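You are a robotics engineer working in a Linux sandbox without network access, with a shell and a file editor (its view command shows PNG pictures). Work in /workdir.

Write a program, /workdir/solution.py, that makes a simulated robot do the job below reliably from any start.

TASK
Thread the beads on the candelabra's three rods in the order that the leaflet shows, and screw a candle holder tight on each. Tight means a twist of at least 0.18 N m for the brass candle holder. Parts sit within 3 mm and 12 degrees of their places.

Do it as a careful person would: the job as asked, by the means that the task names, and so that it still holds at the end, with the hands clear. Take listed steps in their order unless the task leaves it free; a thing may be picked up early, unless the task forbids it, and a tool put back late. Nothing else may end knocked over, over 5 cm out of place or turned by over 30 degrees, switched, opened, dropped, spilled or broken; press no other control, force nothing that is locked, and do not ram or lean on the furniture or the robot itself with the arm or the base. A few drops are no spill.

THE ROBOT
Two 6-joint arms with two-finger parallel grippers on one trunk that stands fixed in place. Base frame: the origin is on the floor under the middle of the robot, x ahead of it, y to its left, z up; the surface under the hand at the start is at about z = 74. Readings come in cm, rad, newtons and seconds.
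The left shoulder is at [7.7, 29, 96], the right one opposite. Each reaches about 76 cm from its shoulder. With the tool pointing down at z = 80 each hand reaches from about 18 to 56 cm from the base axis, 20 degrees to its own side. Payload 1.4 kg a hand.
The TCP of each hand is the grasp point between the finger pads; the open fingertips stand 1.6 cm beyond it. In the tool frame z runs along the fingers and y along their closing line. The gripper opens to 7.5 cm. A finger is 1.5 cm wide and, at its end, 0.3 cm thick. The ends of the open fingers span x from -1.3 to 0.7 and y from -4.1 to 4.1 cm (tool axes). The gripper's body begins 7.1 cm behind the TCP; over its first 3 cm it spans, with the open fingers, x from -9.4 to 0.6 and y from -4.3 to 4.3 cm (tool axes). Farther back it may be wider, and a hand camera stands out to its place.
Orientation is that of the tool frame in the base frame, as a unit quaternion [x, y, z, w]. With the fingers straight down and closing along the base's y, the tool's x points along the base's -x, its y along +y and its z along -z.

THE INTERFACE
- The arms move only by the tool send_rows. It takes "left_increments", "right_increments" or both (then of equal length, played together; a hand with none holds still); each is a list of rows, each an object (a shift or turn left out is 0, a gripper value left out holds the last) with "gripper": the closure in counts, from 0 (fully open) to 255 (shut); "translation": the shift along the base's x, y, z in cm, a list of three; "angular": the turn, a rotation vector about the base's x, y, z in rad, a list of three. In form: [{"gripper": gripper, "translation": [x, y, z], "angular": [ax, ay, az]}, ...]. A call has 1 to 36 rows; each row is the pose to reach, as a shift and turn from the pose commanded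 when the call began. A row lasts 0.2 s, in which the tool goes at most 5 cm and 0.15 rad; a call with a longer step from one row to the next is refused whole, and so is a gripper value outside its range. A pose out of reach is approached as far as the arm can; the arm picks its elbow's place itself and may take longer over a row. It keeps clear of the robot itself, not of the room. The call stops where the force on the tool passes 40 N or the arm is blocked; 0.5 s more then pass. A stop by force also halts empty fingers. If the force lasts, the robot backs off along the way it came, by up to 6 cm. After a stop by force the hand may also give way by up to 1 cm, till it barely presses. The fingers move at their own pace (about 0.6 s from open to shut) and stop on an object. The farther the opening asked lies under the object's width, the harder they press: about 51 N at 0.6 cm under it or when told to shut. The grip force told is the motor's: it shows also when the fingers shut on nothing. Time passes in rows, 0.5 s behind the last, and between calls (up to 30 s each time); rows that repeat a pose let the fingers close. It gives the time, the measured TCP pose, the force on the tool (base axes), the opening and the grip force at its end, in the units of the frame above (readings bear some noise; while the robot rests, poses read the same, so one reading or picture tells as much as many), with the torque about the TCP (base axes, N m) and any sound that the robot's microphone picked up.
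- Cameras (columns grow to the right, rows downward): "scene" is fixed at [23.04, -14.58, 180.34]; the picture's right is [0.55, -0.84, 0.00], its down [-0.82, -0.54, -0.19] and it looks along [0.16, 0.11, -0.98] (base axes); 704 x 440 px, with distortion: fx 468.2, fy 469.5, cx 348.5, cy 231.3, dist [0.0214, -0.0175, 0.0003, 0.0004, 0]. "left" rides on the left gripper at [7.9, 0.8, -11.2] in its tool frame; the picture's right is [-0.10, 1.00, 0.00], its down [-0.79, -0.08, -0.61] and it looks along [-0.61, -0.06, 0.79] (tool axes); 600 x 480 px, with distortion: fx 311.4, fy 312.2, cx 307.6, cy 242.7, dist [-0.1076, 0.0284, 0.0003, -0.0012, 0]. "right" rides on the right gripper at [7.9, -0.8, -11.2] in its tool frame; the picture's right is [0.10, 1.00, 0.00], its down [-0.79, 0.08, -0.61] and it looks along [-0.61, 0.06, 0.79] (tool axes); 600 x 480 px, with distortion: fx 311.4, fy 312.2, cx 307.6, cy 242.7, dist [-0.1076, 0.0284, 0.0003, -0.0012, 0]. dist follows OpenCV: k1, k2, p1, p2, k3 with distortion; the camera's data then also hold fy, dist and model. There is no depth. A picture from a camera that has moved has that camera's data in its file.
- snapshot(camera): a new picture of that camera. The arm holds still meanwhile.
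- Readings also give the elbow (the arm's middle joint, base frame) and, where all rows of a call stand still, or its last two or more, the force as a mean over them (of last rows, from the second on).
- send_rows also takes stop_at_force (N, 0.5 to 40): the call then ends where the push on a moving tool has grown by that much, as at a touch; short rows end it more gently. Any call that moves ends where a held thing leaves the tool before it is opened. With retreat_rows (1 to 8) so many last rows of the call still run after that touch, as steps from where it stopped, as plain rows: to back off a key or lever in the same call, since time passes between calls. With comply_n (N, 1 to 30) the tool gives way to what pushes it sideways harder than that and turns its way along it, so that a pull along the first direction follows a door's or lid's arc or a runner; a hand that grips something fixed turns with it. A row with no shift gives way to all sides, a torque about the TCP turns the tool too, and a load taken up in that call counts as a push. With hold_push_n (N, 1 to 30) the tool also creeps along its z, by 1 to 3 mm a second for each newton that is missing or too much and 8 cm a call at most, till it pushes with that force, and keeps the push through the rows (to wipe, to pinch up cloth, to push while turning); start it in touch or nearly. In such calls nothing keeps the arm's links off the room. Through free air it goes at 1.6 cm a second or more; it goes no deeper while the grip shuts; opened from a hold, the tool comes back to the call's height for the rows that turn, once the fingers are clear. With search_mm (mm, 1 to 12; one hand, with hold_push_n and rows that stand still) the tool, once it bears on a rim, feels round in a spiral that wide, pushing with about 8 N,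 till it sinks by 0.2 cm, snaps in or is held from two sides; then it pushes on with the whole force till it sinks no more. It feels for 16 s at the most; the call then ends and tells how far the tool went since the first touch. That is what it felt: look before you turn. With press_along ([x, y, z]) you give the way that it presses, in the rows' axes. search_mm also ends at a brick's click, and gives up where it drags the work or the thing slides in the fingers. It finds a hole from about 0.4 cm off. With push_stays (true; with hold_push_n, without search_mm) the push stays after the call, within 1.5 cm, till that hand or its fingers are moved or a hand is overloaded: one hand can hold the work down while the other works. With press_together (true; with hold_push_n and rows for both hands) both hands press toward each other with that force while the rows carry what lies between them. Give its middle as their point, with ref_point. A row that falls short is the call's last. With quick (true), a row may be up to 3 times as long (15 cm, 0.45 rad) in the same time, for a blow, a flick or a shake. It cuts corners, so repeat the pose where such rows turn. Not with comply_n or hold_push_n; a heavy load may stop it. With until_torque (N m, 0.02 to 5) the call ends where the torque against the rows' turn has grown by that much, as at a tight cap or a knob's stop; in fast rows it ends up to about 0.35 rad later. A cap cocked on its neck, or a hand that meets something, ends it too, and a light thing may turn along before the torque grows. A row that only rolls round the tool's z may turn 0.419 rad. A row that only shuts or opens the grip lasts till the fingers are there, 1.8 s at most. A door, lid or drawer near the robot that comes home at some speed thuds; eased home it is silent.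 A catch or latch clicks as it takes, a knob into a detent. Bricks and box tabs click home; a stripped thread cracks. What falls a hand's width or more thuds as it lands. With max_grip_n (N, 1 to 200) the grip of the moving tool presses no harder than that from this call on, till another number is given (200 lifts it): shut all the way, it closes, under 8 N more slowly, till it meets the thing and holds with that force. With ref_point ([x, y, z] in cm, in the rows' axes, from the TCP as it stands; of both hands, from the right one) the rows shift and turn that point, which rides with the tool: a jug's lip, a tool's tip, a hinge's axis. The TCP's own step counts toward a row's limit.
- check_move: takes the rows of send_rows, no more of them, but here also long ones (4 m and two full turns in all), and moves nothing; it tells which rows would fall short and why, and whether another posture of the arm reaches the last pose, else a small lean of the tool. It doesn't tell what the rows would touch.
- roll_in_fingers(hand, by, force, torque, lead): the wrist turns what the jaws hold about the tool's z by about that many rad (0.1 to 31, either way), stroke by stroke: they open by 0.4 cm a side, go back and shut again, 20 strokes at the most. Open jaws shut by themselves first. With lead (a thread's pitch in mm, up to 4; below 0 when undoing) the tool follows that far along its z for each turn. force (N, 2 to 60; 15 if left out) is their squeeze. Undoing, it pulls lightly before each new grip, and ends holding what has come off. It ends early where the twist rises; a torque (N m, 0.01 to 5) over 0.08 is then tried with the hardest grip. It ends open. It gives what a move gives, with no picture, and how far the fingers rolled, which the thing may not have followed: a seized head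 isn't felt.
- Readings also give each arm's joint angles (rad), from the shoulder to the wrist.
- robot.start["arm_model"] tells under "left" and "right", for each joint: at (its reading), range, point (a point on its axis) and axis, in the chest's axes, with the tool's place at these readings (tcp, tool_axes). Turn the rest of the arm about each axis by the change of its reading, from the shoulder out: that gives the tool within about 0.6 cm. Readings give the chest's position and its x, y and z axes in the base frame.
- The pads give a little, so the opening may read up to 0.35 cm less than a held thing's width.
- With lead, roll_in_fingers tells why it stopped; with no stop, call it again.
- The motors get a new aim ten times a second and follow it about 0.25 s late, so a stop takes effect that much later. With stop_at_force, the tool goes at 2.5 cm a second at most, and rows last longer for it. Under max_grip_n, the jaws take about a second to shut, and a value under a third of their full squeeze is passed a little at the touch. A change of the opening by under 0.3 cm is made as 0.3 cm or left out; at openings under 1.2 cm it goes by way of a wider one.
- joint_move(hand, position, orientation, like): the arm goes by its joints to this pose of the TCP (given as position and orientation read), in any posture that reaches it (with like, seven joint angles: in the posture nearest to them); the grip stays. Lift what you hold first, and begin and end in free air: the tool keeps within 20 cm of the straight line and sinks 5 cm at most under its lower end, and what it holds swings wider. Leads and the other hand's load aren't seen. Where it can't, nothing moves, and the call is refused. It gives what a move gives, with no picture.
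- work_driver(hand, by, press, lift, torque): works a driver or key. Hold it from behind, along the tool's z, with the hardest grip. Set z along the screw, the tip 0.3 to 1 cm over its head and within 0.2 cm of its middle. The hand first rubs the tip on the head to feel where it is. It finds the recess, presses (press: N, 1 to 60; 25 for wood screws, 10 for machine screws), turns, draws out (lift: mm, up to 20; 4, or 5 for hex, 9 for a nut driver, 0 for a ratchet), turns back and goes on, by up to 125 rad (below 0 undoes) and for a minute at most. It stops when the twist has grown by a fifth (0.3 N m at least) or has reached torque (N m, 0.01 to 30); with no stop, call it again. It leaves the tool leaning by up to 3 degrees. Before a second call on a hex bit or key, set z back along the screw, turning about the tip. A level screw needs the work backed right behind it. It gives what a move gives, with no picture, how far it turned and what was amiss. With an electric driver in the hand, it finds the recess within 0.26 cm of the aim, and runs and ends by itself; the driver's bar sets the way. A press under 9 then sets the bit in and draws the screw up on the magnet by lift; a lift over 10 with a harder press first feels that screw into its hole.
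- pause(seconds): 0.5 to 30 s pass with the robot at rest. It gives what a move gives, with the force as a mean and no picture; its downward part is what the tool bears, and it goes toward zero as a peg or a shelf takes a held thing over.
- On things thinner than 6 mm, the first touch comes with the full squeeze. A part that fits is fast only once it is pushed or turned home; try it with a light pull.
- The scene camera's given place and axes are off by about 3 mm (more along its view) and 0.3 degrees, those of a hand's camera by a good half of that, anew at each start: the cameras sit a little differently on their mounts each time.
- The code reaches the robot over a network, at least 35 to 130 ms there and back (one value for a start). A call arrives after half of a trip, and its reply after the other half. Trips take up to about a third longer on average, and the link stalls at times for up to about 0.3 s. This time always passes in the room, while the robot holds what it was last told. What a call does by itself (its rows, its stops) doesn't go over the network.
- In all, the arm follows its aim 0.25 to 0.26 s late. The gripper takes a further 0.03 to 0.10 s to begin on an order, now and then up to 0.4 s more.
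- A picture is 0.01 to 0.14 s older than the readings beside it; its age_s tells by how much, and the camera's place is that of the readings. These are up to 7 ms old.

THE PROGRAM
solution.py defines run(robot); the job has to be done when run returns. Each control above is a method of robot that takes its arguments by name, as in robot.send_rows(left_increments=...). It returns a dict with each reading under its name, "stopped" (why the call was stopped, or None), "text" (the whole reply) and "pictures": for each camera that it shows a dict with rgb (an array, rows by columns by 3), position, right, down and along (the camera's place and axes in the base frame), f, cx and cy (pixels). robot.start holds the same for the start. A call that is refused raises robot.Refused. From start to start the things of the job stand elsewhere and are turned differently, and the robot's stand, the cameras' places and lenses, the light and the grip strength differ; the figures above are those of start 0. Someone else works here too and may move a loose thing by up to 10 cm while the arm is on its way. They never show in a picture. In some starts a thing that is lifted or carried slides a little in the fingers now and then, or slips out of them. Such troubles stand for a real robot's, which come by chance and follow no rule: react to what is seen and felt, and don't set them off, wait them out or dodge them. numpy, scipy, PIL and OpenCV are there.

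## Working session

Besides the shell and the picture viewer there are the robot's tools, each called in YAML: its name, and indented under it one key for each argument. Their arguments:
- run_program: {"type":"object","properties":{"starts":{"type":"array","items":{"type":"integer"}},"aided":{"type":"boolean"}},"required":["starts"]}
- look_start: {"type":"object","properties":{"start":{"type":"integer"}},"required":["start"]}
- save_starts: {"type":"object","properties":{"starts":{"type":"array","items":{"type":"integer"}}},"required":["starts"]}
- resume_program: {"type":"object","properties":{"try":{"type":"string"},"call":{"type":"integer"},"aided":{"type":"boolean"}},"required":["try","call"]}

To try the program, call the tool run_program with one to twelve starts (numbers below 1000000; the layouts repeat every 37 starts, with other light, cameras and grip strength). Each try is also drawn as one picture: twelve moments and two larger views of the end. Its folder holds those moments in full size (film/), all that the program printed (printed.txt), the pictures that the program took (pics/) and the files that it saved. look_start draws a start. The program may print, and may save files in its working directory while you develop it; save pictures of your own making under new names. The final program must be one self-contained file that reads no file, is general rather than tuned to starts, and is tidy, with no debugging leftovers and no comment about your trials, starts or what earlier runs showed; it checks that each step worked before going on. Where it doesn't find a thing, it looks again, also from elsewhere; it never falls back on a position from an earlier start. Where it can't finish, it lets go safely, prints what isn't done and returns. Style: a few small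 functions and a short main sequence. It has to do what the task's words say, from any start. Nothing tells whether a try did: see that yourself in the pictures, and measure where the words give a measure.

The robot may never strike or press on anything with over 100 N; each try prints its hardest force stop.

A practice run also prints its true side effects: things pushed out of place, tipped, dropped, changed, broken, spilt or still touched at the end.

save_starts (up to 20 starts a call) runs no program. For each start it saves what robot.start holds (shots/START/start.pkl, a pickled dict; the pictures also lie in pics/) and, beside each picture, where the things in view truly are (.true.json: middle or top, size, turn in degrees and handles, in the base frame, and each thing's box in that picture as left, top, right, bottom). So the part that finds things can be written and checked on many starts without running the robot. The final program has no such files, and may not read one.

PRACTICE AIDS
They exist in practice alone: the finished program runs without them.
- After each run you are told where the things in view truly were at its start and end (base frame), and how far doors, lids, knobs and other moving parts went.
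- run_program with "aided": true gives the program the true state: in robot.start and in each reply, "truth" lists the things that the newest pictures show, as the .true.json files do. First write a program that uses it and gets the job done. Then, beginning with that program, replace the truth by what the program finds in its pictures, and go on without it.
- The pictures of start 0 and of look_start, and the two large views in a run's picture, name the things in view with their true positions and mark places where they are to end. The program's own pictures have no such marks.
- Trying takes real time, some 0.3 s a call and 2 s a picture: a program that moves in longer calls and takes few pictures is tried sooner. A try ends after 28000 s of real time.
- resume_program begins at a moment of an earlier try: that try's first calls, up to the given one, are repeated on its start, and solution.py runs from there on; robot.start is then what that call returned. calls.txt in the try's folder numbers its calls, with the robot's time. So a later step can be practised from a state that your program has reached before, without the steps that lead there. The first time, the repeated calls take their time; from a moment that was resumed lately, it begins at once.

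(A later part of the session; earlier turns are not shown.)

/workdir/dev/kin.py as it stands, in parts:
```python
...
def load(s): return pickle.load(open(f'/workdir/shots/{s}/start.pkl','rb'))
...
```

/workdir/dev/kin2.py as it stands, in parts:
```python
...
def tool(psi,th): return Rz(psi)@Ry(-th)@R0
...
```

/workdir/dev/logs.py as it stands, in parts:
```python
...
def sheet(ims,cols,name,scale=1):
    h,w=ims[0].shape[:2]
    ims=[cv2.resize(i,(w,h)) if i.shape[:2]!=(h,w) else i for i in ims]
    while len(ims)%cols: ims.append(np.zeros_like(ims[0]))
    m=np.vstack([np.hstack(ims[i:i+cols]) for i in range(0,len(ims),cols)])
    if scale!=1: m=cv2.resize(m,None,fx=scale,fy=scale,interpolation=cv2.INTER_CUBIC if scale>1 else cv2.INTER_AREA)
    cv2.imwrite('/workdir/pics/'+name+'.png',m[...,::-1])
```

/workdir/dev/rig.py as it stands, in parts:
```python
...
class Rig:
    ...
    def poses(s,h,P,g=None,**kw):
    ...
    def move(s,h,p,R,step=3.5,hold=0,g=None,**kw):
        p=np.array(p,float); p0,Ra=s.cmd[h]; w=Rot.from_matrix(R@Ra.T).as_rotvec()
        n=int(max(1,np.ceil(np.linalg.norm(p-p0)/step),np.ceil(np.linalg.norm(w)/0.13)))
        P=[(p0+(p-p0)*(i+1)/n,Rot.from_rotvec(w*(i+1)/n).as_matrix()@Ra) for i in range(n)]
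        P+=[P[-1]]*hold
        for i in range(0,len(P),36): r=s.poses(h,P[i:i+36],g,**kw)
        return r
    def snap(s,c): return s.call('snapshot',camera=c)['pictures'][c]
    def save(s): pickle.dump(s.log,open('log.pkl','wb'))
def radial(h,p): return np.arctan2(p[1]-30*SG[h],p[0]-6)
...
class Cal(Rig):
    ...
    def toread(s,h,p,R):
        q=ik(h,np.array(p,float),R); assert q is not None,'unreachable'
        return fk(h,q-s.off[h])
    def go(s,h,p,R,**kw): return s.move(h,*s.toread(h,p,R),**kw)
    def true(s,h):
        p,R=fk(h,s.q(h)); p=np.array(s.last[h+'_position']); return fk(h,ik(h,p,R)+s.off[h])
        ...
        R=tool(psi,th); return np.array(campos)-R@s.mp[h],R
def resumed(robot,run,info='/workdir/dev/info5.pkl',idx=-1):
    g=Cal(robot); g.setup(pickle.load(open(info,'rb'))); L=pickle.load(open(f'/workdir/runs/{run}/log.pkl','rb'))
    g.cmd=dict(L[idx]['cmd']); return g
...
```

View /workdir/pics/r9.png

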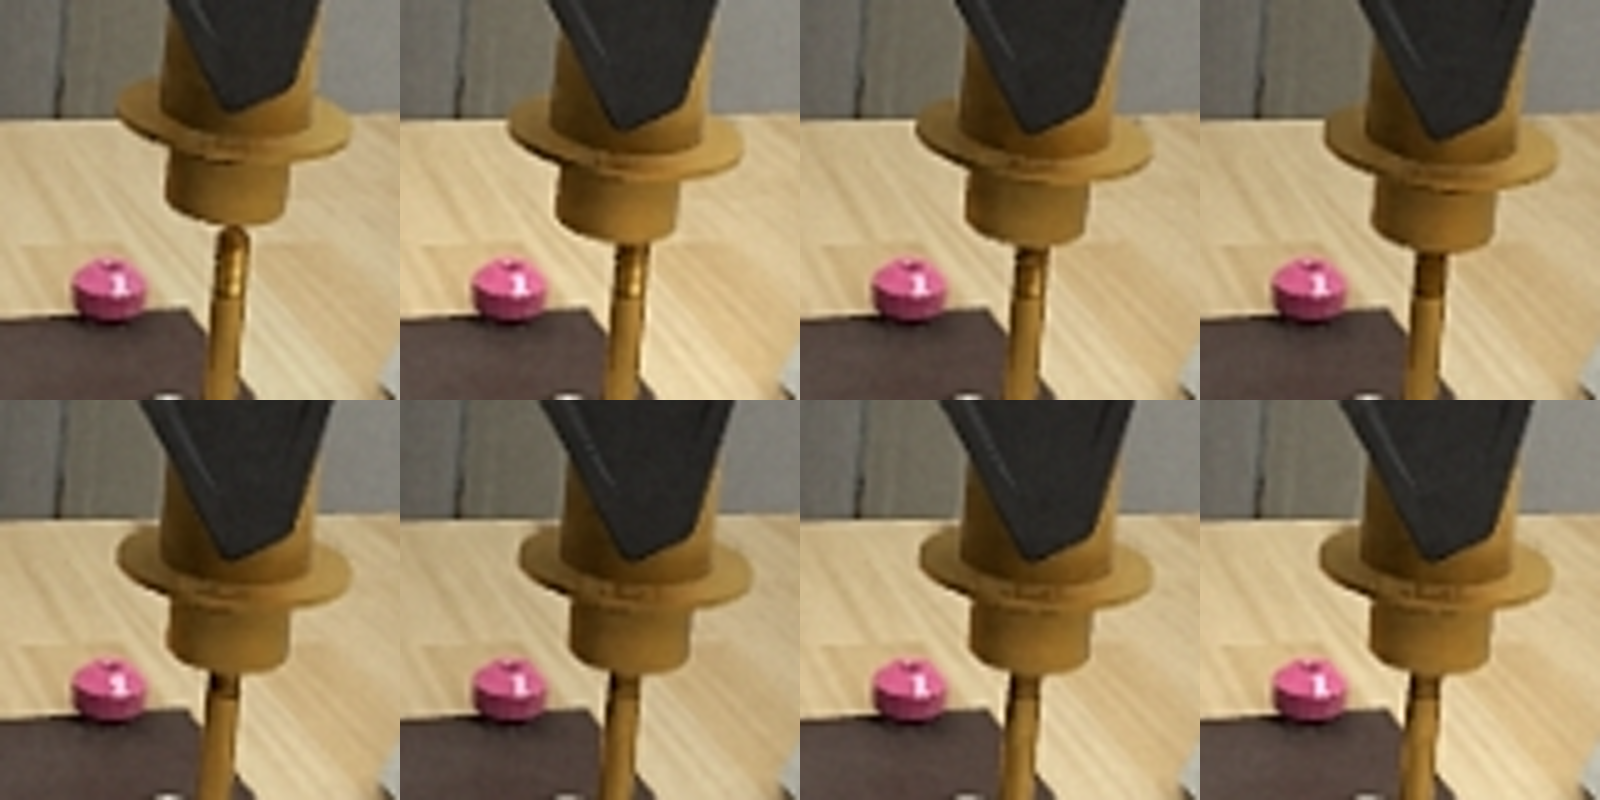

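```bash
cd /workdir; tail -3 runs/010_start5/calls.txt; cat > solution.py <<'EOF'
import sys; sys.path.insert(0,'/workdir/dev')
from rig import *
def run(robot):
    robot.start=robot.pause(seconds=.5)
    g=resumed(robot,'010_start5'); h='left'
    try:
      rod=np.array([46.1+7.8*.047,-.5+7.8,88.6]); psi0=radial('left',rod); th=np.radians(30)
      d=np.array([np.cos(psi0),np.sin(psi0),0])
      ax=rod+[.25,-.05,0]+.13*d
      def pose(psi,z): return ax+[0,0,z]-.2*np.array([np.cos(psi),np.sin(psi),0]),tool(psi,th)
      def rep(t,r,a): print(t,g.true(h)[0]-pose(psi0+a,0)[0],'lag',r['left_position']-g.cmd[h][0],'rot',Rot.from_matrix(Rot.from_quat(r['left_orientation']).as_matrix()@g.cmd[h][1].T).as_rotvec(),'F',r['left_ft_force'],'T',r['left_wrist_torque'],r['left_gripper_width'],r['stopped'],r.get('heard'))
      def turn(a,b,z,gr=None,**kw):
          n=int(np.ceil(abs(b-a)/.1)); return g.poses(h,[g.toread(h,*pose(psi0+a+(b-a)*(i+1)/n,z)) for i in range(n)],gr,**kw)
      a=0; z=2.8
      g.go(h,*pose(psi0,z-.5))
      for k in range(14):
          for b in np.linspace(a,-.7,3)[1:]: r=turn(a,b,z-.5); a=b; rep('turn%d %.1f'%(k,b),r,a)
          z=g.true(h)[0][2]-rod[2]
          g.go(h,*pose(psi0+a,z)); r=g.move(h,*g.cmd[h],g=130); rep('open',r,a); g.snap('right')
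          turn(a,.7,2.8); a=.7
          r=g.move(h,*g.cmd[h],g=255); rep('shut',r,a)
          if r['left_gripper_width']<2: break
          z=2.8
    finally: g.save()
EOF
```

```text
88 85.7 s send_rows
89 85.8 s snapshot
90 85.9 s snapshot
```

resume_program:
  try: "runs/010_start5"
  call: 90
  aided: true

```text
start 5: the program ran to its end; ended at 233 s after 100 calls; force stops 0; side effects: candle cup1 is still touched; picture: runs/011_start5/film.png
truly, at the start (base frame, cm): candelabra base middle [46.1, -0.5, 83.5], turned -93.0 degrees; gold spacer bead middle [53.0, -6.1, 75.6], turned 51.0 degrees; large teal bead middle [52.1, -21.3, 76.6], turned -92.0 degrees; pink faceted bead middle [28.4, -27.6, 76.0], turned 40.0 degrees; large cream pearl middle [45.5, 35.8, 75.1], turned 52.0 degrees; purple barrel bead middle [33.6, -28.0, 76.4], turned -158.0 degrees; gold spacer bead middle [29.1, 22.4, 75.6], turned -21.0 degrees; purple barrel bead middle [35.6, -17.5, 76.4], turned 40.0 degrees; large cream pearl middle [29.9, 27.8, 76.2], turned 5.0 degrees; large teal bead middle [44.0, -20.1, 76.6], turned 47.0 degrees; large cream pearl middle [52.3, 22.7, 76.1], turned -93.0 degrees; pink faceted bead middle [29.9, -18.7, 76.0], turned 37.0 degrees; gold spacer bead middle [56.9, -26.9, 74.5], turned 95.0 degrees; gold spacer bead middle [56.3, -31.9, 74.5], turned -39.0 degrees; large teal bead middle [40.6, 16.3, 76.6], turned 21.0 degrees; pink faceted bead middle [54.2, 33.1, 76.0], turned 10.0 degrees
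truly, at the end (base frame, cm): candelabra base middle [45.9, -0.6, 83.5], turned -92.0 degrees; gold spacer bead middle [53.0, -6.1, 75.6], turned 51.0 degrees; large teal bead middle [52.1, -21.3, 76.6], turned -92.0 degrees; pink faceted bead middle [28.4, -27.6, 76.0], turned 40.0 degrees; large cream pearl middle [45.5, 35.8, 75.1], turned 52.0 degrees; purple barrel bead middle [33.6, -28.0, 76.4], turned -158.0 degrees; gold spacer bead middle [29.1, 22.4, 75.6], turned -21.0 degrees; large cream pearl middle [29.9, 27.8, 76.2], turned 5.0 degrees; large teal bead middle [44.0, -20.1, 76.6], turned 47.0 degrees; large cream pearl middle [52.3, 22.7, 76.1], turned -93.0 degrees; pink faceted bead middle [29.9, -18.7, 76.0], turned 37.0 degrees; gold spacer bead middle [56.9, -26.9, 74.5], turned 95.0 degrees; gold spacer bead middle [56.3, -31.9, 74.5], turned -39.0 degrees; large teal bead middle [46.1, 7.2, 78.8], turned 14.0 degrees; pink faceted bead middle [54.2, 33.1, 76.0], turned 10.0 degrees; large cream pearl middle [42.1, -29.5, 76.2], turned -96.0 degrees
g [-0.191 -0.227  0.027] rot [-0.015  0.003  0.012] F [-2.1, 1.0, 0.0] T [-0.07, 0.03, 0.07] 3.69 None None
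shut [0.011 0.032 2.995] lag [0.01  0.032 0.192] rot [ 0.002 -0.005  0.002] F [-1.2, 1.5, -0.3] T [0.07, 0.03, 0.0] 2.47 None None
turn10 0.0 [ 0.069 -0.086  2.916] lag [ 0.063 -0.082  0.614] rot [-0.006 -0.005  0.011] F [-6.3, 3.1, 0.1] T [-0.03, -0.03, 0.14] 2.47 None None
turn10 -0.7 [-0.051 -0.15   2.897] lag [-0.057 -0.145  0.596] rot [-0.014  0.002  0.014] F [-8.3, 2.8, 0.6] T [0.02, -0.05, 0.13] 2.47 None None
open [-0.05  -0.2    2.967] lag [-0.051 -0.198  0.069] rot [-0.002 -0.     0.004] F [-2.2, 1.2, 0.3] T [-0.02, 0.0, 0.01] 3.69 None None
shut [ 0.041 -0.009  2.934] lag [ 0.04  -0.008  0.132] rot [ 0.002 -0.005  0.002] F [0.2, -0.8, 0.9] T [0.13, 0.04, 0.04] 2.51 None None
turn11 0.0 [-0.002 -0.207  2.878] lag [-0.007 -0.202  0.574] rot [-0.009 -0.008  0.011] F [-2.7, 1.2, -0.4] T [-0.25, 0.11, 0.02] 2.51 None None
turn11 -0.7 [-0.151 -0.331  2.917] lag [-0.157 -0.325  0.616] rot [-0.013  0.004  0.009] F [8.7, -3.3, 4.3] T [0.07, 0.37, -0.02] 2.51 None None
open [-0.101 -0.279  2.897] lag [-0.1   -0.278 -0.02 ] rot [-0.012 -0.001  0.001] F [-2.7, 1.4, -1.4] T [-0.08, -0.01, 0.01] 3.69 None None
shut [-0.019 -0.019  2.964] lag [-0.02  -0.018  0.162] rot [-0.001 -0.003  0.001] F [-0.3, 1.2, 0.3] T [0.05, 0.0, -0.01] 2.47 None None
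turn12 0.0 [ 0.02  -0.117  2.928] lag [ 0.013 -0.112  0.624] rot [-0.008 -0.006  0.019] F [3.6, -2.6, 4.4] T [-0.05, 0.26, 0.13] 2.47 None None
turn12 -0.7 [-0.161 -0.251  2.909] lag [-0.167 -0.245  0.606] rot [-0.015  0.004  0.016] F [-3.0, 1.9, 0.4] T [-0.16, 0.25, 0.09] 2.47 None None
open [-0.019 -0.202  3.087] lag [-0.02  -0.198  0.178] rot [-0.006  0.004  0.011] F [-1.6, 1.0, -0.4] T [-0.07, 0.03, 0.08] 3.69 None None
shut [ 0.04  -0.03   2.994] lag [ 0.04  -0.028  0.192] rot [ 0.003 -0.005 -0.002] F [1.7, -0.1, 1.6] T [0.05, 0.04, 0.0] 2.47 None None
turn13 0.0 [ 0.09  -0.148  2.959] lag [ 0.083 -0.142  0.654] rot [-0.007 -0.011  0.017] F [-4.3, 2.2, 0.3] T [0.0, 0.05, 0.13] 2.47 None None
turn13 -0.7 [-0.101 -0.341  2.937] lag [-0.107 -0.335  0.636] rot [-0.016  0.     0.008] F [-4.0, 1.9, 1.0] T [-0.21, 0.01, 0.05] 2.47 None None
open [-0.07  -0.291  2.956] lag [-0.07  -0.288  0.019] rot [-0.003  0.005  0.003] F [-1.5, 0.4, -0.4] T [-0.02, -0.01, -0.01] 3.69 None None
shut [-0.047 -0.06   3.002] lag [-0.05  -0.058  0.202] rot [ 0.003 -0.001  0.004] F [-2.1, 1.6, 1.1] T [0.0, -0.08, -0.02] 2.51 None None
```

```bash
cd /workdir; cat runs/011_start5/printed.txt | cut -c1-190; python3 -c "
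import sys; sys.path.insert(0,'dev')
from logs import *
import glob
fs=sorted(glob.glob('runs/011_start5/pics/*right.png'))
ims=[cv2.imread(f)[...,::-1] for f in fs]
c=[cv2.resize(i[85:165,265:345][::-1,::-1],None,fx=4,fy=4,interpolation=cv2.INTER_CUBIC) for i in ims]
sheet(c,5,'r9')
"
```

```text
turn0 -0.3 [-0.017 -0.019  2.831] lag [-0.023 -0.014  0.528] rot [-0.01  -0.003  0.017] F [-1.3, 1.7, 0.7] T [-0.18, 0.19, 0.1] 2.51 None None
turn0 -0.7 [0.008 0.022 2.807] lag [0.003 0.025 0.506] rot [-0.013  0.003  0.015] F [-8.9, 3.0, -1.4] T [-0.35, -0.02, 0.13] 2.51 None None
open [-0.011  0.002  2.857] lag [-0.011  0.003  0.049] rot [-0.011  0.     0.011] F [-0.2, 0.8, -0.2] T [-0.1, 0.02, 0.04] 3.69 None None
shut [-0.01   0.042  2.894] lag [-0.01   0.042  0.092] rot [ 0.001 -0.003 -0.004] F [0.6, -0.7, 0.6] T [-0.11, 0.01, -0.01] 2.51 None None
turn1 0.0 [ 0.019 -0.015  2.827] lag [ 0.013 -0.012  0.524] rot [-0.007 -0.007  0.013] F [-3.2, 1.7, -0.5] T [-0.11, 0.08, 0.1] 2.51 None None
turn1 -0.7 [-0.051 -0.12   2.838] lag [-0.057 -0.115  0.536] rot [-0.014  0.001  0.015] F [-4.1, 2.4, -0.5] T [-0.37, 0.28, 0.06] 2.51 None None
open [-0.011 -0.099  2.856] lag [-0.011 -0.097  0.018] rot [-0.009  0.006  0.008] F [1.2, -0.3, -0.4] T [-0.07, 0.05, 0.06] 3.69 None None
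shut [0.001 0.012 2.902] lag [0.    0.012 0.102] rot [-0.003 -0.001  0.001] F [-0.9, 1.1, 0.5] T [-0.04, 0.02, -0.02] 2.51 None None
turn2 0.0 [ 0.03  -0.036  2.856] lag [ 0.023 -0.032  0.554] rot [-0.008 -0.002  0.012] F [-2.7, 1.6, 2.1] T [-0.23, 0.06, 0.13] 2.51 None None
turn2 -0.7 [-0.052 -0.079  2.809] lag [-0.057 -0.075  0.506] rot [-0.017 -0.002  0.016] F [-2.5, 0.7, 2.1] T [-0.03, 0.44, 0.05] 2.51 None None
open [-0.051 -0.068  2.864] lag [-0.051 -0.067  0.057] rot [-0.009  0.008  0.005] F [-2.3, 0.5, -0.3] T [-0.06, 0.04, 0.02] 3.69 None None
shut [-0.11  -0.008  2.905] lag [-0.11  -0.008  0.102] rot [-0.001 -0.003 -0.003] F [-0.4, 1.7, -0.3] T [-0.03, 0.0, 0.01] 2.51 None None
turn3 0.0 [-0.08  -0.037  2.846] lag [-0.087 -0.032  0.544] rot [-0.005  0.002  0.015] F [-4.2, 1.9, 0.6] T [-0.28, 0.07, 0.09] 2.51 None None
turn3 -0.7 [-0.091 -0.009  2.828] lag [-0.097 -0.005  0.526] rot [-0.015  0.004  0.016] F [-3.2, 2.4, 0.6] T [-0.17, 0.29, 0.04] 2.51 None None
open [-0.081  0.012  2.856] lag [-0.081  0.013  0.028] rot [-0.008  0.007  0.008] F [-2.6, 1.3, -0.4] T [-0.07, 0.03, 0.07] 3.69 None None
shut [0.031 0.062 2.983] lag [0.03  0.062 0.182] rot [ 0.002 -0.003 -0.002] F [1.3, 0.6, 0.6] T [0.06, 0.06, 0.01] 2.47 None None
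turn4 0.0 [0.07  0.004 2.906] lag [0.063 0.008 0.604] rot [-0.008 -0.004  0.012] F [-0.2, 0.9, 2.8] T [-0.19, 0.12, 0.15] 2.47 None None
turn4 -0.7 [-0.021 -0.09   2.877] lag [-0.027 -0.085  0.576] rot [-0.02   0.002  0.018] F [-6.3, 3.7, 0.8] T [-0.2, 0.29, 0.11] 2.47 None None
open [ 0.03  -0.09   2.997] lag [ 0.029 -0.087  0.119] rot [-0.01  -0.001  0.009] F [-1.3, 0.8, -1.0] T [-0.05, -0.02, 0.05] 3.69 None None
shut [-0.039  0.022  2.903] lag [-0.04   0.022  0.102] rot [-0.001 -0.002  0.001] F [-0.8, 0.8, -0.2] T [0.03, 0.03, 0.01] 2.51 None None
turn5 0.0 [ 0.001 -0.026  2.865] lag [-0.007 -0.022  0.564] rot [-0.008  0.     0.014] F [1.7, -1.2, 3.3] T [-0.29, 0.06, 0.1] 2.51 None None
turn5 -0.7 [-0.082 -0.13   2.797] lag [-0.087 -0.125  0.496] rot [-0.015  0.004  0.017] F [-8.7, 3.7, -0.9] T [-0.3, 0.04, 0.17] 2.51 None None
open [-0.041 -0.099  2.867] lag [-0.042 -0.097  0.069] rot [-0.013  0.004  0.007] F [-1.5, 0.6, -0.2] T [-0.07, 0.01, 0.04] 3.69 None None
shut [-0.009  0.032  2.943] lag [-0.01   0.032  0.142] rot [-0.002  0.001 -0.001] F [1.1, -1.2, 0.5] T [-0.23, -0.14, -0.07] 2.51 None None
turn6 0.0 [ 0.001 -0.047  2.925] lag [-0.007 -0.042  0.624] rot [-0.006 -0.     0.017] F [-1.7, 1.1, 2.1] T [-0.34, -0.04, 0.09] 2.51 None None
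turn6 -0.7 [-0.091 -0.121  2.838] lag [-0.097 -0.115  0.536] rot [-0.014  0.004  0.019] F [-7.7, 3.9, 0.0] T [-0.36, 0.1, 0.15] 2.51 None None
open [-0.111 -0.028  2.866] lag [-0.111 -0.027  0.028] rot [-0.007  0.001  0.007] F [-1.0, 0.6, -0.5] T [-0.03, 0.03, 0.01] 3.69 None None
shut [0.022 0.021 3.003] lag [0.02  0.022 0.202] rot [-0.    -0.001 -0.   ] F [0.5, 0.4, 1.1] T [0.13, 0.11, -0.01] 2.47 None None
turn7 0.0 [ 0.019 -0.136  3.008] lag [ 0.013 -0.132  0.704] rot [-0.009 -0.008  0.011] F [6.8, -1.9, 3.2] T [-0.03, 0.4, -0.06] 2.47 None None
turn7 -0.7 [-0.08  -0.151  2.987] lag [-0.087 -0.145  0.686] rot [-0.019  0.002  0.015] F [2.3, -0.8, 2.0] T [-0.19, 0.34, 0.14] 2.47 None None
open [ 0.152 -0.24   3.174] lag [ 0.15  -0.238  0.189] rot [-0.014  0.     0.002] F [0.2, -0.1, 0.8] T [-0.06, -0.02, 0.04] 3.69 None None
shut [-0.059  0.021  2.943] lag [-0.06   0.022  0.142] rot [ 0.    -0.001 -0.002] F [-1.5, 1.6, -0.6] T [0.07, 0.06, -0.08] 2.51 None None
turn8 0.0 [-0.08  -0.138  2.907] lag [-0.087 -0.132  0.604] rot [-0.007 -0.002  0.017] F [-1.1, 1.0, 1.2] T [-0.28, 0.09, 0.13] 2.51 None None
turn8 -0.7 [-0.12  -0.101  2.929] lag [-0.127 -0.095  0.626] rot [-0.014  0.003  0.016] F [5.0, -1.7, 3.2] T [-0.09, 0.19, 0.14] 2.51 None None
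open [-0.109 -0.14   3.087] lag [-0.11  -0.138  0.157] rot [-0.01  -0.     0.003] F [-7.7, 2.6, -2.4] T [-0.04, -0.11, -0.07] 3.69 None None
shut [-0.049  0.011  2.964] lag [-0.05   0.012  0.162] rot [-0.    -0.003 -0.001] F [-1.2, 0.6, -0.3] T [0.15, -0.01, 0.0] 2.47 None None
turn9 0.0 [-0.06  -0.177  2.886] lag [-0.067 -0.172  0.584] rot [-0.006 -0.002  0.013] F [-4.0, 3.4, 1.9] T [-0.32, 0.08, -0.02] 2.47 None None
turn9 -0.7 [-0.181 -0.262  2.879] lag [-0.187 -0.255  0.576] rot [-0.014  0.003  0.016] F [-8.6, 3.6, 0.0] T [-0.31, 0.05, 0.11] 2.47 None None
open [-0.191 -0.231  2.908] lag [-0.191 -0.227  0.027] rot [-0.015  0.003  0.012] F [-2.1, 1.0, 0.0] T [-0.07, 0.03, 0.07] 3.69 None None
shut [0.011 0.032 2.995] lag [0.01  0.032 0.192] rot [ 0.002 -0.005  0.002] F [-1.2, 1.5, -0.3] T [0.07, 0.03, 0.0] 2.47 None None
turn10 0.0 [ 0.069 -0.086  2.916] lag [ 0.063 -0.082  0.614] rot [-0.006 -0.005  0.011] F [-6.3, 3.1, 0.1] T [-0.03, -0.03, 0.14] 2.47 None None
turn10 -0.7 [-0.051 -0.15   2.897] lag [-0.057 -0.145  0.596] rot [-0.014  0.002  0.014] F [-8.3, 2.8, 0.6] T [0.02, -0.05, 0.13] 2.47 None None
open [-0.05  -0.2    2.967] lag [-0.051 -0.198  0.069] rot [-0.002 -0.     0.004] F [-2.2, 1.2, 0.3] T [-0.02, 0.0, 0.01] 3.69 None None
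shut [ 0.041 -0.009  2.934] lag [ 0.04  -0.008  0.132] rot [ 0.002 -0.005  0.002] F [0.2, -0.8, 0.9] T [0.13, 0.04, 0.04] 2.51 None None
turn11 0.0 [-0.002 -0.207  2.878] lag [-0.007 -0.202  0.574] rot [-0.009 -0.008  0.011] F [-2.7, 1.2, -0.4] T [-0.25, 0.11, 0.02] 2.51 None None
turn11 -0.7 [-0.151 -0.331  2.917] lag [-0.157 -0.325  0.616] rot [-0.013  0.004  0.009] F [8.7, -3.3, 4.3] T [0.07, 0.37, -0.02] 2.51 None None
open [-0.101 -0.279  2.897] lag [-0.1   -0.278 -0.02 ] rot [-0.012 -0.001  0.001] F [-2.7, 1.4, -1.4] T [-0.08, -0.01, 0.01] 3.69 None None
shut [-0.019 -0.019  2.964] lag [-0.02  -0.018  0.162] rot [-0.001 -0.003  0.001] F [-0.3, 1.2, 0.3] T [0.05, 0.0, -0.01] 2.47 None None
turn12 0.0 [ 0.02  -0.117  2.928] lag [ 0.013 -0.112  0.624] rot [-0.008 -0.006  0.019] F [3.6, -2.6, 4.4] T [-0.05, 0.26, 0.13] 2.47 None None
turn12 -0.7 [-0.161 -0.251  2.909] lag [-0.167 -0.245  0.606] rot [-0.015  0.004  0.016] F [-3.0, 1.9, 0.4] T [-0.16, 0.25, 0.09] 2.47 None None
open [-0.019 -0.202  3.087] lag [-0.02  -0.198  0.178] rot [-0.006  0.004  0.011] F [-1.6, 1.0, -0.4] T [-0.07, 0.03, 0.08] 3.69 None None
shut [ 0.04  -0.03   2.994] lag [ 0.04  -0.028  0.192] rot [ 0.003 -0.005 -0.002] F [1.7, -0.1, 1.6] T [0.05, 0.04, 0.0] 2.47 None None
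turn13 0.0 [ 0.09  -0.148  2.959] lag [ 0.083 -0.142  0.654] rot [-0.007 -0.011  0.017] F [-4.3, 2.2, 0.3] T [0.0, 0.05, 0.13] 2.47 None None
turn13 -0.7 [-0.101 -0.341  2.937] lag [-0.107 -0.335  0.636] rot [-0.016  0.     0.008] F [-4.0, 1.9, 1.0] T [-0.21, 0.01, 0.05] 2.47 None None
open [-0.07  -0.291  2.956] lag [-0.07  -0.288  0.019] rot [-0.003  0.005  0.003] F [-1.5, 0.4, -0.4] T [-0.02, -0.01, -0.01] 3.69 None None
shut [-0.047 -0.06   3.002] lag [-0.05  -0.058  0.202] rot [ 0.003 -0.001  0.004] F [-2.1, 1.6, 1.1] T [0.0, -0.08, -0.02] 2.51 None None
```

View /workdir/pics/r9.png

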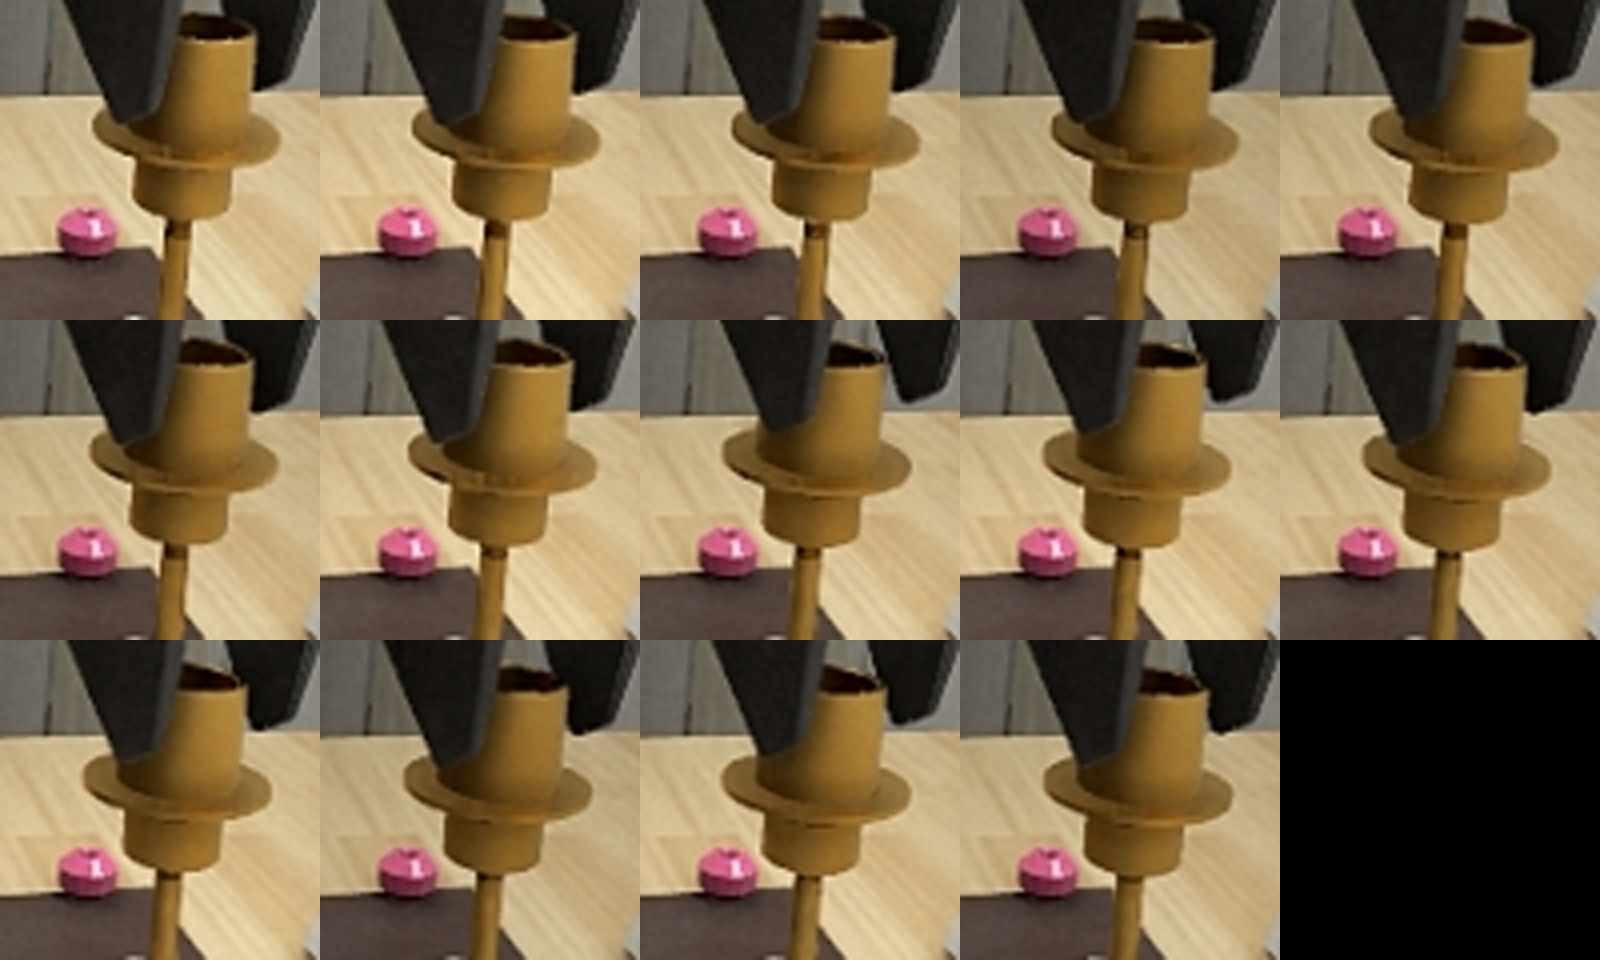

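```bash
cd /workdir; tail -1 runs/011_start5/calls.txt; cat > solution.py <<'EOF'
import sys; sys.path.insert(0,'/workdir/dev')
from rig import *
def run(robot):
    robot.start=robot.pause(seconds=.5)
    g=resumed(robot,'011_start5'); h='left'
    try:
      rod=np.array([46.1+7.8*.047,-.5+7.8,88.6]); psi0=radial('left',rod); th=np.radians(30)
      d=np.array([np.cos(psi0),np.sin(psi0),0])
      ax=rod+[.25,-.05,0]+.13*d+[-.1,-.15,0]
      def pose(psi,z): return ax+[0,0,z]-.2*np.array([np.cos(psi),np.sin(psi),0]),tool(psi,th)
      def rep(t,r,a): print(t,g.true(h)[0]-pose(psi0+a,0)[0],'rot',Rot.from_matrix(Rot.from_quat(r['left_orientation']).as_matrix()@g.cmd[h][1].T).as_rotvec(),'F',r['left_ft_force'],'T',r['left_wrist_torque'],r['left_gripper_width'],r['stopped'],r.get('heard'),[(t['centre'][:2],t['turn']) for t in r.get('truth',[]) if 'base' in t['name']])
      def turn(a,b,z,gr=None,**kw):
          n=int(np.ceil(abs(b-a)/.1)); return g.poses(h,[g.toread(h,*pose(psi0+a+(b-a)*(i+1)/n,z)) for i in range(n)],gr,**kw)
      a=.7; z=2.9
      for k in range(12):
          for b in np.linspace(a,-.7,5)[1:]: r=turn(a,b,z-.2); a=b; rep('turn%d %.1f'%(k,b),r,a)
          r=g.move(h,*g.cmd[h],g=130); g.snap('right')
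          turn(a,.7,z); a=.7
          r=g.move(h,*g.cmd[h],g=255); rep('shut',r,a)
          if r['left_gripper_width']<2: break
    finally: g.save()
EOF
python3 -c "
import json;print(json.load(open('shots/0/pics/000_scene.true.json'))[:1] if 0 else open([f for f in __import__('glob').glob('shots/0/pics/*true.json')][0]).read()[:600])"
```

```text
190 233.0 s send_rows
{"time_s": 0.0, "things": [{"name": "candelabra base", "centre": [47.6, -1.6, 83.5], "size": [23.0, 8.4, 16.7], "yaw": -80.0, "tilt": 0, "foot_top_z": [75.1, 91.8], "box": [309, 165, 409, 231]}, {"name": "gold spacer bead", "centre": [47.3, 20.6, 75.6], "size": [1.9, 1.9, 1.1], "yaw": 93.0, "tilt": 0, "foot_top_z": [75.1, 76.2], "box": [277, 146, 284, 154]}, {"name": "large teal bead", "centre": [46.8, -21.4, 76.6], "size": [3.2, 3.2, 3.0], "yaw": -117.0, "tilt": 0, "foot_top_z": [75.1, 78.1], "box": [425, 241, 439, 255]}, {"name": "pink faceted bead", "centre": [55.6, -32.9, 76.0], "size": [2
```

```bash
cd /workdir; sed -i "s/t\['turn'\]/t['yaw']/" solution.py
```

```text
(no output)
```

resume_program:
  try: "runs/011_start5"
  call: 190
  aided: true

```text
start 5: the program ran to its end; ended at 325 s after 65 calls; force stops 0; side effects: candle cup1 is still touched; picture: runs/012_start5/film.png
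truly, at the start (base frame, cm): candelabra base middle [46.1, -0.5, 83.5], turned -93.0 degrees; gold spacer bead middle [53.0, -6.1, 75.6], turned 51.0 degrees; large teal bead middle [52.1, -21.3, 76.6], turned -92.0 degrees; pink faceted bead middle [28.4, -27.6, 76.0], turned 40.0 degrees; large cream pearl middle [45.5, 35.8, 75.1], turned 52.0 degrees; purple barrel bead middle [33.6, -28.0, 76.4], turned -158.0 degrees; gold spacer bead middle [29.1, 22.4, 75.6], turned -21.0 degrees; purple barrel bead middle [35.6, -17.5, 76.4], turned 40.0 degrees; large cream pearl middle [29.9, 27.8, 76.2], turned 5.0 degrees; large teal bead middle [44.0, -20.1, 76.6], turned 47.0 degrees; large cream pearl middle [52.3, 22.7, 76.1], turned -93.0 degrees; pink faceted bead middle [29.9, -18.7, 76.0], turned 37.0 degrees; gold spacer bead middle [56.9, -26.9, 74.5], turned 95.0 degrees; gold spacer bead middle [56.3, -31.9, 74.5], turned -39.0 degrees; large teal bead middle [40.6, 16.3, 76.6], turned 21.0 degrees; pink faceted bead middle [54.2, 33.1, 76.0], turned 10.0 degrees
truly, at the end (base frame, cm): candelabra base middle [51.8, 12.0, 83.5], turned 36.0 degrees; gold spacer bead middle [53.0, -6.1, 75.6], turned 51.0 degrees; large teal bead middle [52.1, -21.3, 76.6], turned -92.0 degrees; pink faceted bead middle [28.4, -27.6, 76.0], turned 40.0 degrees; large cream pearl middle [45.5, 35.8, 75.1], turned 52.0 degrees; purple barrel bead middle [33.6, -28.0, 76.4], turned -158.0 degrees; gold spacer bead middle [29.1, 22.4, 75.6], turned -21.0 degrees; large cream pearl middle [29.9, 27.8, 76.2], turned 5.0 degrees; large teal bead middle [44.0, -20.1, 76.6], turned 47.0 degrees; large cream pearl middle [60.6, 21.9, 75.1], turned -162.0 degrees; pink faceted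 bead middle [29.9, -18.7, 76.0], turned 37.0 degrees; gold spacer bead middle [56.9, -26.9, 74.5], turned 95.0 degrees; gold spacer bead middle [56.3, -31.9, 74.5], turned -39.0 degrees; large teal bead middle [45.6, 7.3, 78.8], turned 142.0 degrees; pink faceted bead middle [54.2, 33.1, 76.0], turned 10.0 degrees; large cream pearl middle [42.1, -29.5, 76.2], turned -96.0 degrees
 -92.0)]
turn4 -0.3 [ 0.049 -0.219  3.144] rot [-0.011 -0.001  0.046] F [5.2, -2.8, 0.1] T [-0.26, 0.19, 0.42] 2.47 None None [([45.8, -0.7], -94.0)]
turn4 -0.7 [-0.059 -0.558  3.1  ] rot [-0.017  0.001  0.021] F [-8.8, 2.2, -0.2] T [-0.15, 0.05, 0.37] 2.47 None None [([43.1, -0.7], -114.0)]
shut [-0.039 -0.303  3.115] rot [-0.002 -0.007  0.001] F [-2.4, 1.3, 0.3] T [-0.14, -0.02, -0.05] 2.51 None None [([43.0, -0.5], -113.0)]
turn5 0.3 [ 0.126 -0.4    3.126] rot [-0.009 -0.007  0.033] F [2.1, -3.5, 1.8] T [0.0, 0.02, 0.36] 2.51 None None [([41.1, 0.7], -131.0)]
turn5 0.0 [ 0.133 -0.483  3.098] rot [-0.015 -0.005  0.03 ] F [-0.7, -0.7, -0.8] T [-0.07, -0.03, 0.29] 2.51 None None [([39.4, 2.8], -150.0)]
turn5 -0.3 [ 0.026 -0.608  3.141] rot [-0.016 -0.001  0.025] F [5.5, -4.0, 1.8] T [-0.14, 0.2, 0.35] 2.51 None None [([38.5, 5.3], -170.0)]
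turn5 -0.7 [-0.118 -0.519  3.089] rot [-0.014  0.01   0.026] F [-9.2, 2.9, 0.7] T [-0.15, -0.14, 0.37] 2.47 None None [([38.4, 8.2], 170.0)]
shut [ 0.072 -0.232  3.073] rot [-0.004 -0.002 -0.001] F [0.0, 0.6, 0.3] T [0.03, 0.15, 0.0] 2.47 None None [([38.4, 8.2], 170.0)]
turn6 0.3 [ 0.204 -0.379  3.055] rot [-0.009 -0.009  0.027] F [2.9, -1.6, 2.4] T [0.0, 0.0, 0.28] 2.47 None None [([39.1, 10.1], 154.0)]
turn6 0.0 [ 0.043 -0.372  3.056] rot [-0.011  0.     0.029] F [-1.7, 0.8, 0.9] T [0.03, 0.01, 0.35] 2.47 None None [([40.5, 12.3], 135.0)]
turn6 -0.3 [-0.202 -0.327  3.03 ] rot [-0.004  0.007  0.029] F [-4.7, 2.0, -0.3] T [-0.11, 0.06, 0.29] 2.47 None None [([42.5, 14.0], 115.0)]
turn6 -0.7 [-0.197 -0.108  3.03 ] rot [0.004 0.014 0.037] F [0.2, -1.7, 0.4] T [0.1, -0.13, 0.49] 2.47 None None [([44.8, 15.0], 98.0)]
shut [-0.037  0.058  3.133] rot [ 0.006 -0.001 -0.001] F [-0.8, 0.7, 1.0] T [0.15, 0.06, 0.0] 2.47 None None [([44.8, 14.9], 98.0)]
turn7 0.3 [ 0.087 -0.099  3.106] rot [-0.002 -0.01   0.037] F [-4.5, 1.5, -0.7] T [-0.08, -0.02, 0.29] 2.47 None None [([47.2, 14.8], 81.0)]
turn7 0.0 [ 0.203 -0.383  3.107] rot [-0.012 -0.006  0.031] F [-0.1, -0.7, -0.2] T [-0.14, -0.1, 0.31] 2.47 None None [([48.9, 14.1], 68.0)]
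turn7 -0.3 [ 0.078 -0.247  3.163] rot [-0.014 -0.002  0.041] F [6.7, -4.5, 2.4] T [-0.01, 0.25, 0.44] 2.47 None None [([51.1, 13.1], 49.0)]
turn7 -0.7 [-0.473  0.552  3.085] rot [0.018 0.024 0.06 ] F [-10.1, 3.8, 0.1] T [0.1, -0.17, 0.62] 2.47 None None [([52.2, 12.5], 32.0)]
shut [0.812 0.39  3.513] rot [ 0.01  -0.034  0.016] F [-1.0, 2.1, 1.0] T [0.05, -0.01, -0.01] 0.0 None None [([51.8, 12.0], 36.0)]
```

```bash
cd /workdir; cat runs/012_start5/printed.txt | cut -c1-190
```

```text
turn0 0.3 [ 0.093 -0.006  3.024] rot [-0.001 -0.004  0.014] F [5.5, -3.2, 2.9] T [-0.16, 0.24, 0.11] 2.47 None None [([45.9, -0.6], -92.0)]
turn0 0.0 [ 0.052 -0.089  3.005] rot [-0.005 -0.003  0.017] F [2.3, 0.2, 0.6] T [-0.32, 0.03, 0.09] 2.47 None None [([45.9, -0.6], -92.0)]
turn0 -0.3 [-0.005 -0.183  2.96 ] rot [-0.009  0.001  0.019] F [-3.8, 2.8, 0.1] T [-0.3, 0.0, 0.07] 2.47 None None [([45.9, -0.6], -92.0)]
turn0 -0.7 [-0.12  -0.274  2.989] rot [-0.015  0.004  0.016] F [4.4, -0.2, 0.1] T [-0.21, 0.37, -0.03] 2.47 None None [([45.9, -0.6], -92.0)]
shut [0.003 0.019 3.041] rot [0.003 0.003 0.002] F [-2.1, 2.3, 0.2] T [0.02, -0.01, -0.04] 2.47 None None [([45.9, -0.6], -92.0)]
turn1 0.3 [ 0.044 -0.037  3.035] rot [-0.002 -0.004  0.018] F [2.1, -1.1, 2.4] T [-0.21, 0.15, 0.08] 2.47 None None [([45.9, -0.6], -92.0)]
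turn1 0.0 [-0.009 -0.129  2.977] rot [-0.004 -0.001  0.015] F [-6.5, 4.7, -0.4] T [-0.24, 0.08, 0.14] 2.47 None None [([45.9, -0.6], -92.0)]
turn1 -0.3 [ 0.015 -0.081  2.979] rot [-0.008  0.     0.013] F [-7.9, 3.9, -0.1] T [-0.27, -0.06, 0.14] 2.47 None None [([45.9, -0.6], -92.0)]
turn1 -0.7 [-0.109 -0.184  3.01 ] rot [-0.01   0.001  0.018] F [-3.0, 2.4, -0.7] T [-0.1, 0.3, 0.07] 2.47 None None [([45.9, -0.6], -92.0)]
shut [-0.008  0.019  3.063] rot [ 0.004 -0.001  0.001] F [-0.8, 1.1, -0.1] T [0.08, -0.02, 0.01] 2.47 None None [([45.9, -0.7], -92.0)]
turn2 0.3 [0.103 0.014 3.023] rot [-0.001 -0.002  0.014] F [-0.6, 1.9, 2.5] T [-0.21, -0.01, 0.14] 2.47 None None [([45.9, -0.7], -92.0)]
turn2 0.0 [ 0.052 -0.1    3.005] rot [-0.004  0.002  0.019] F [-2.3, 0.4, 0.0] T [-0.19, 0.03, 0.09] 2.47 None None [([45.9, -0.7], -92.0)]
turn2 -0.3 [-0.065 -0.223  2.98 ] rot [-0.005  0.001  0.014] F [-7.0, 4.4, -0.5] T [-0.26, -0.02, 0.11] 2.47 None None [([45.9, -0.7], -92.0)]
turn2 -0.7 [-0.06  -0.152  2.987] rot [-0.003  0.004  0.009] F [-5.6, 2.5, 0.5] T [-0.15, -0.1, 0.08] 2.47 None None [([45.9, -0.7], -92.0)]
shut [-0.007 -0.022  3.184] rot [ 0.002 -0.005  0.006] F [-1.3, 1.0, -0.1] T [0.12, 0.0, -0.01] 2.51 None None [([45.9, -0.7], -92.0)]
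turn3 0.3 [ 0.003 -0.067  3.156] rot [-0.002 -0.008  0.016] F [3.5, -2.1, 3.2] T [-0.18, 0.17, 0.08] 2.47 None None [([45.9, -0.7], -92.0)]
turn3 0.0 [-0.027 -0.151  3.115] rot [-0.005 -0.     0.02 ] F [-6.3, 3.6, -0.1] T [-0.35, -0.02, 0.17] 2.47 None None [([45.9, -0.7], -92.0)]
turn3 -0.3 [-0.033 -0.194  3.109] rot [-0.007  0.005  0.02 ] F [-4.3, 2.9, 0.9] T [-0.24, -0.03, 0.09] 2.47 None None [([45.9, -0.7], -92.0)]
turn3 -0.7 [-0.129 -0.224  3.099] rot [-0.013  0.005  0.019] F [-3.3, 2.5, 0.4] T [-0.32, 0.23, 0.07] 2.47 None None [([45.9, -0.7], -92.0)]
shut [-0.006 -0.042  3.162] rot [ 0.001 -0.001  0.002] F [-2.5, 1.7, 0.3] T [-0.04, -0.1, -0.04] 2.47 None None [([45.9, -0.7], -92.0)]
turn4 0.3 [ 0.033 -0.067  3.146] rot [-0.002 -0.008  0.016] F [1.1, -0.5, 1.8] T [-0.27, 0.05, 0.07] 2.47 None None [([45.9, -0.7], -92.0)]
turn4 0.0 [ 0.004 -0.151  3.096] rot [-0.005  0.     0.028] F [-3.9, 2.0, 1.2] T [-0.21, -0.05, 0.23] 2.47 None None [([45.9, -0.7], -92.0)]
turn4 -0.3 [ 0.049 -0.219  3.144] rot [-0.011 -0.001  0.046] F [5.2, -2.8, 0.1] T [-0.26, 0.19, 0.42] 2.47 None None [([45.8, -0.7], -94.0)]
turn4 -0.7 [-0.059 -0.558  3.1  ] rot [-0.017  0.001  0.021] F [-8.8, 2.2, -0.2] T [-0.15, 0.05, 0.37] 2.47 None None [([43.1, -0.7], -114.0)]
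shut [-0.039 -0.303  3.115] rot [-0.002 -0.007  0.001] F [-2.4, 1.3, 0.3] T [-0.14, -0.02, -0.05] 2.51 None None [([43.0, -0.5], -113.0)]
turn5 0.3 [ 0.126 -0.4    3.126] rot [-0.009 -0.007  0.033] F [2.1, -3.5, 1.8] T [0.0, 0.02, 0.36] 2.51 None None [([41.1, 0.7], -131.0)]
turn5 0.0 [ 0.133 -0.483  3.098] rot [-0.015 -0.005  0.03 ] F [-0.7, -0.7, -0.8] T [-0.07, -0.03, 0.29] 2.51 None None [([39.4, 2.8], -150.0)]
turn5 -0.3 [ 0.026 -0.608  3.141] rot [-0.016 -0.001  0.025] F [5.5, -4.0, 1.8] T [-0.14, 0.2, 0.35] 2.51 None None [([38.5, 5.3], -170.0)]
turn5 -0.7 [-0.118 -0.519  3.089] rot [-0.014  0.01   0.026] F [-9.2, 2.9, 0.7] T [-0.15, -0.14, 0.37] 2.47 None None [([38.4, 8.2], 170.0)]
shut [ 0.072 -0.232  3.073] rot [-0.004 -0.002 -0.001] F [0.0, 0.6, 0.3] T [0.03, 0.15, 0.0] 2.47 None None [([38.4, 8.2], 170.0)]
turn6 0.3 [ 0.204 -0.379  3.055] rot [-0.009 -0.009  0.027] F [2.9, -1.6, 2.4] T [0.0, 0.0, 0.28] 2.47 None None [([39.1, 10.1], 154.0)]
turn6 0.0 [ 0.043 -0.372  3.056] rot [-0.011  0.     0.029] F [-1.7, 0.8, 0.9] T [0.03, 0.01, 0.35] 2.47 None None [([40.5, 12.3], 135.0)]
turn6 -0.3 [-0.202 -0.327  3.03 ] rot [-0.004  0.007  0.029] F [-4.7, 2.0, -0.3] T [-0.11, 0.06, 0.29] 2.47 None None [([42.5, 14.0], 115.0)]
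turn6 -0.7 [-0.197 -0.108  3.03 ] rot [0.004 0.014 0.037] F [0.2, -1.7, 0.4] T [0.1, -0.13, 0.49] 2.47 None None [([44.8, 15.0], 98.0)]
shut [-0.037  0.058  3.133] rot [ 0.006 -0.001 -0.001] F [-0.8, 0.7, 1.0] T [0.15, 0.06, 0.0] 2.47 None None [([44.8, 14.9], 98.0)]
turn7 0.3 [ 0.087 -0.099  3.106] rot [-0.002 -0.01   0.037] F [-4.5, 1.5, -0.7] T [-0.08, -0.02, 0.29] 2.47 None None [([47.2, 14.8], 81.0)]
turn7 0.0 [ 0.203 -0.383  3.107] rot [-0.012 -0.006  0.031] F [-0.1, -0.7, -0.2] T [-0.14, -0.1, 0.31] 2.47 None None [([48.9, 14.1], 68.0)]
turn7 -0.3 [ 0.078 -0.247  3.163] rot [-0.014 -0.002  0.041] F [6.7, -4.5, 2.4] T [-0.01, 0.25, 0.44] 2.47 None None [([51.1, 13.1], 49.0)]
turn7 -0.7 [-0.473  0.552  3.085] rot [0.018 0.024 0.06 ] F [-10.1, 3.8, 0.1] T [0.1, -0.17, 0.62] 2.47 None None [([52.2, 12.5], 32.0)]
shut [0.812 0.39  3.513] rot [ 0.01  -0.034  0.016] F [-1.0, 2.1, 1.0] T [0.05, -0.01, -0.01] 0.0 None None [([51.8, 12.0], 36.0)]
```

```bash
cd /workdir; cat > solution.py <<'EOF'
import sys; sys.path.insert(0,'/workdir/dev')
from rig import *
def run(robot):
    robot.start=robot.pause(seconds=.5)
    g=resumed(robot,'011_start5'); h='left'
    try:
      rod=np.array([46.1+7.8*.047,-.5+7.8,88.6]); psi0=radial('left',rod); th=np.radians(30)
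      d=np.array([np.cos(psi0),np.sin(psi0),0])
      ax=rod+[.25,-.05,0]+.13*d+[-.1,-.15,0]
      def pose(psi,z): return ax+[0,0,z]-.2*np.array([np.cos(psi),np.sin(psi),0]),tool(psi,th)
      def cur(): 
          R=g.true(h)[1]; return np.arctan2(-R[0,1],R[1,1])-psi0
      def rep(t,r): a=cur(); print(t,'a %.2f'%a,g.true(h)[0]-pose(psi0+a,0)[0],'F',r['left_ft_force'],'T',r['left_wrist_torque'],r['left_gripper_width'],r['stopped'],r.get('heard'),[(t['centre'][:2],t['yaw']) for t in r.get('truth',[]) if 'base' in t['name']])
      def turn(a,b,z,gr=None,st=.1,**kw):
          n=int(np.ceil(abs(b-a)/st)); return g.poses(h,[g.toread(h,*pose(psi0+a+(b-a)*(i+1)/n,z)) for i in range(n)],gr,**kw)
      a=.7; z=2.9
      for k in range(5):
          g.go(h,*pose(psi0+.7,z-[.2,.2,1.2,1.2,1.2][k]))
          r=turn(.7,-.7,z-[.2,.2,1.2,1.2,1.2][k],st=.04,until_torque=[.1,.15,.15,.25,.25][k]); rep('turn%d'%k,r); print(r['text'][:300] if r['stopped'] else '')
          a=cur()
          if k==4: break
          g.go(h,*pose(psi0+a,z))
          r=g.move(h,*g.cmd[h],g=130); g.snap('right')
          turn(a,.7,z); a=.7
          r=g.move(h,*g.cmd[h],g=255); rep('shut',r)
      for k in range(10):
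          r=turn(a,a-.05,z-2.5); a-=.05; rep('more',r)
    finally: g.save()
EOF
```

```text
(no output)
```

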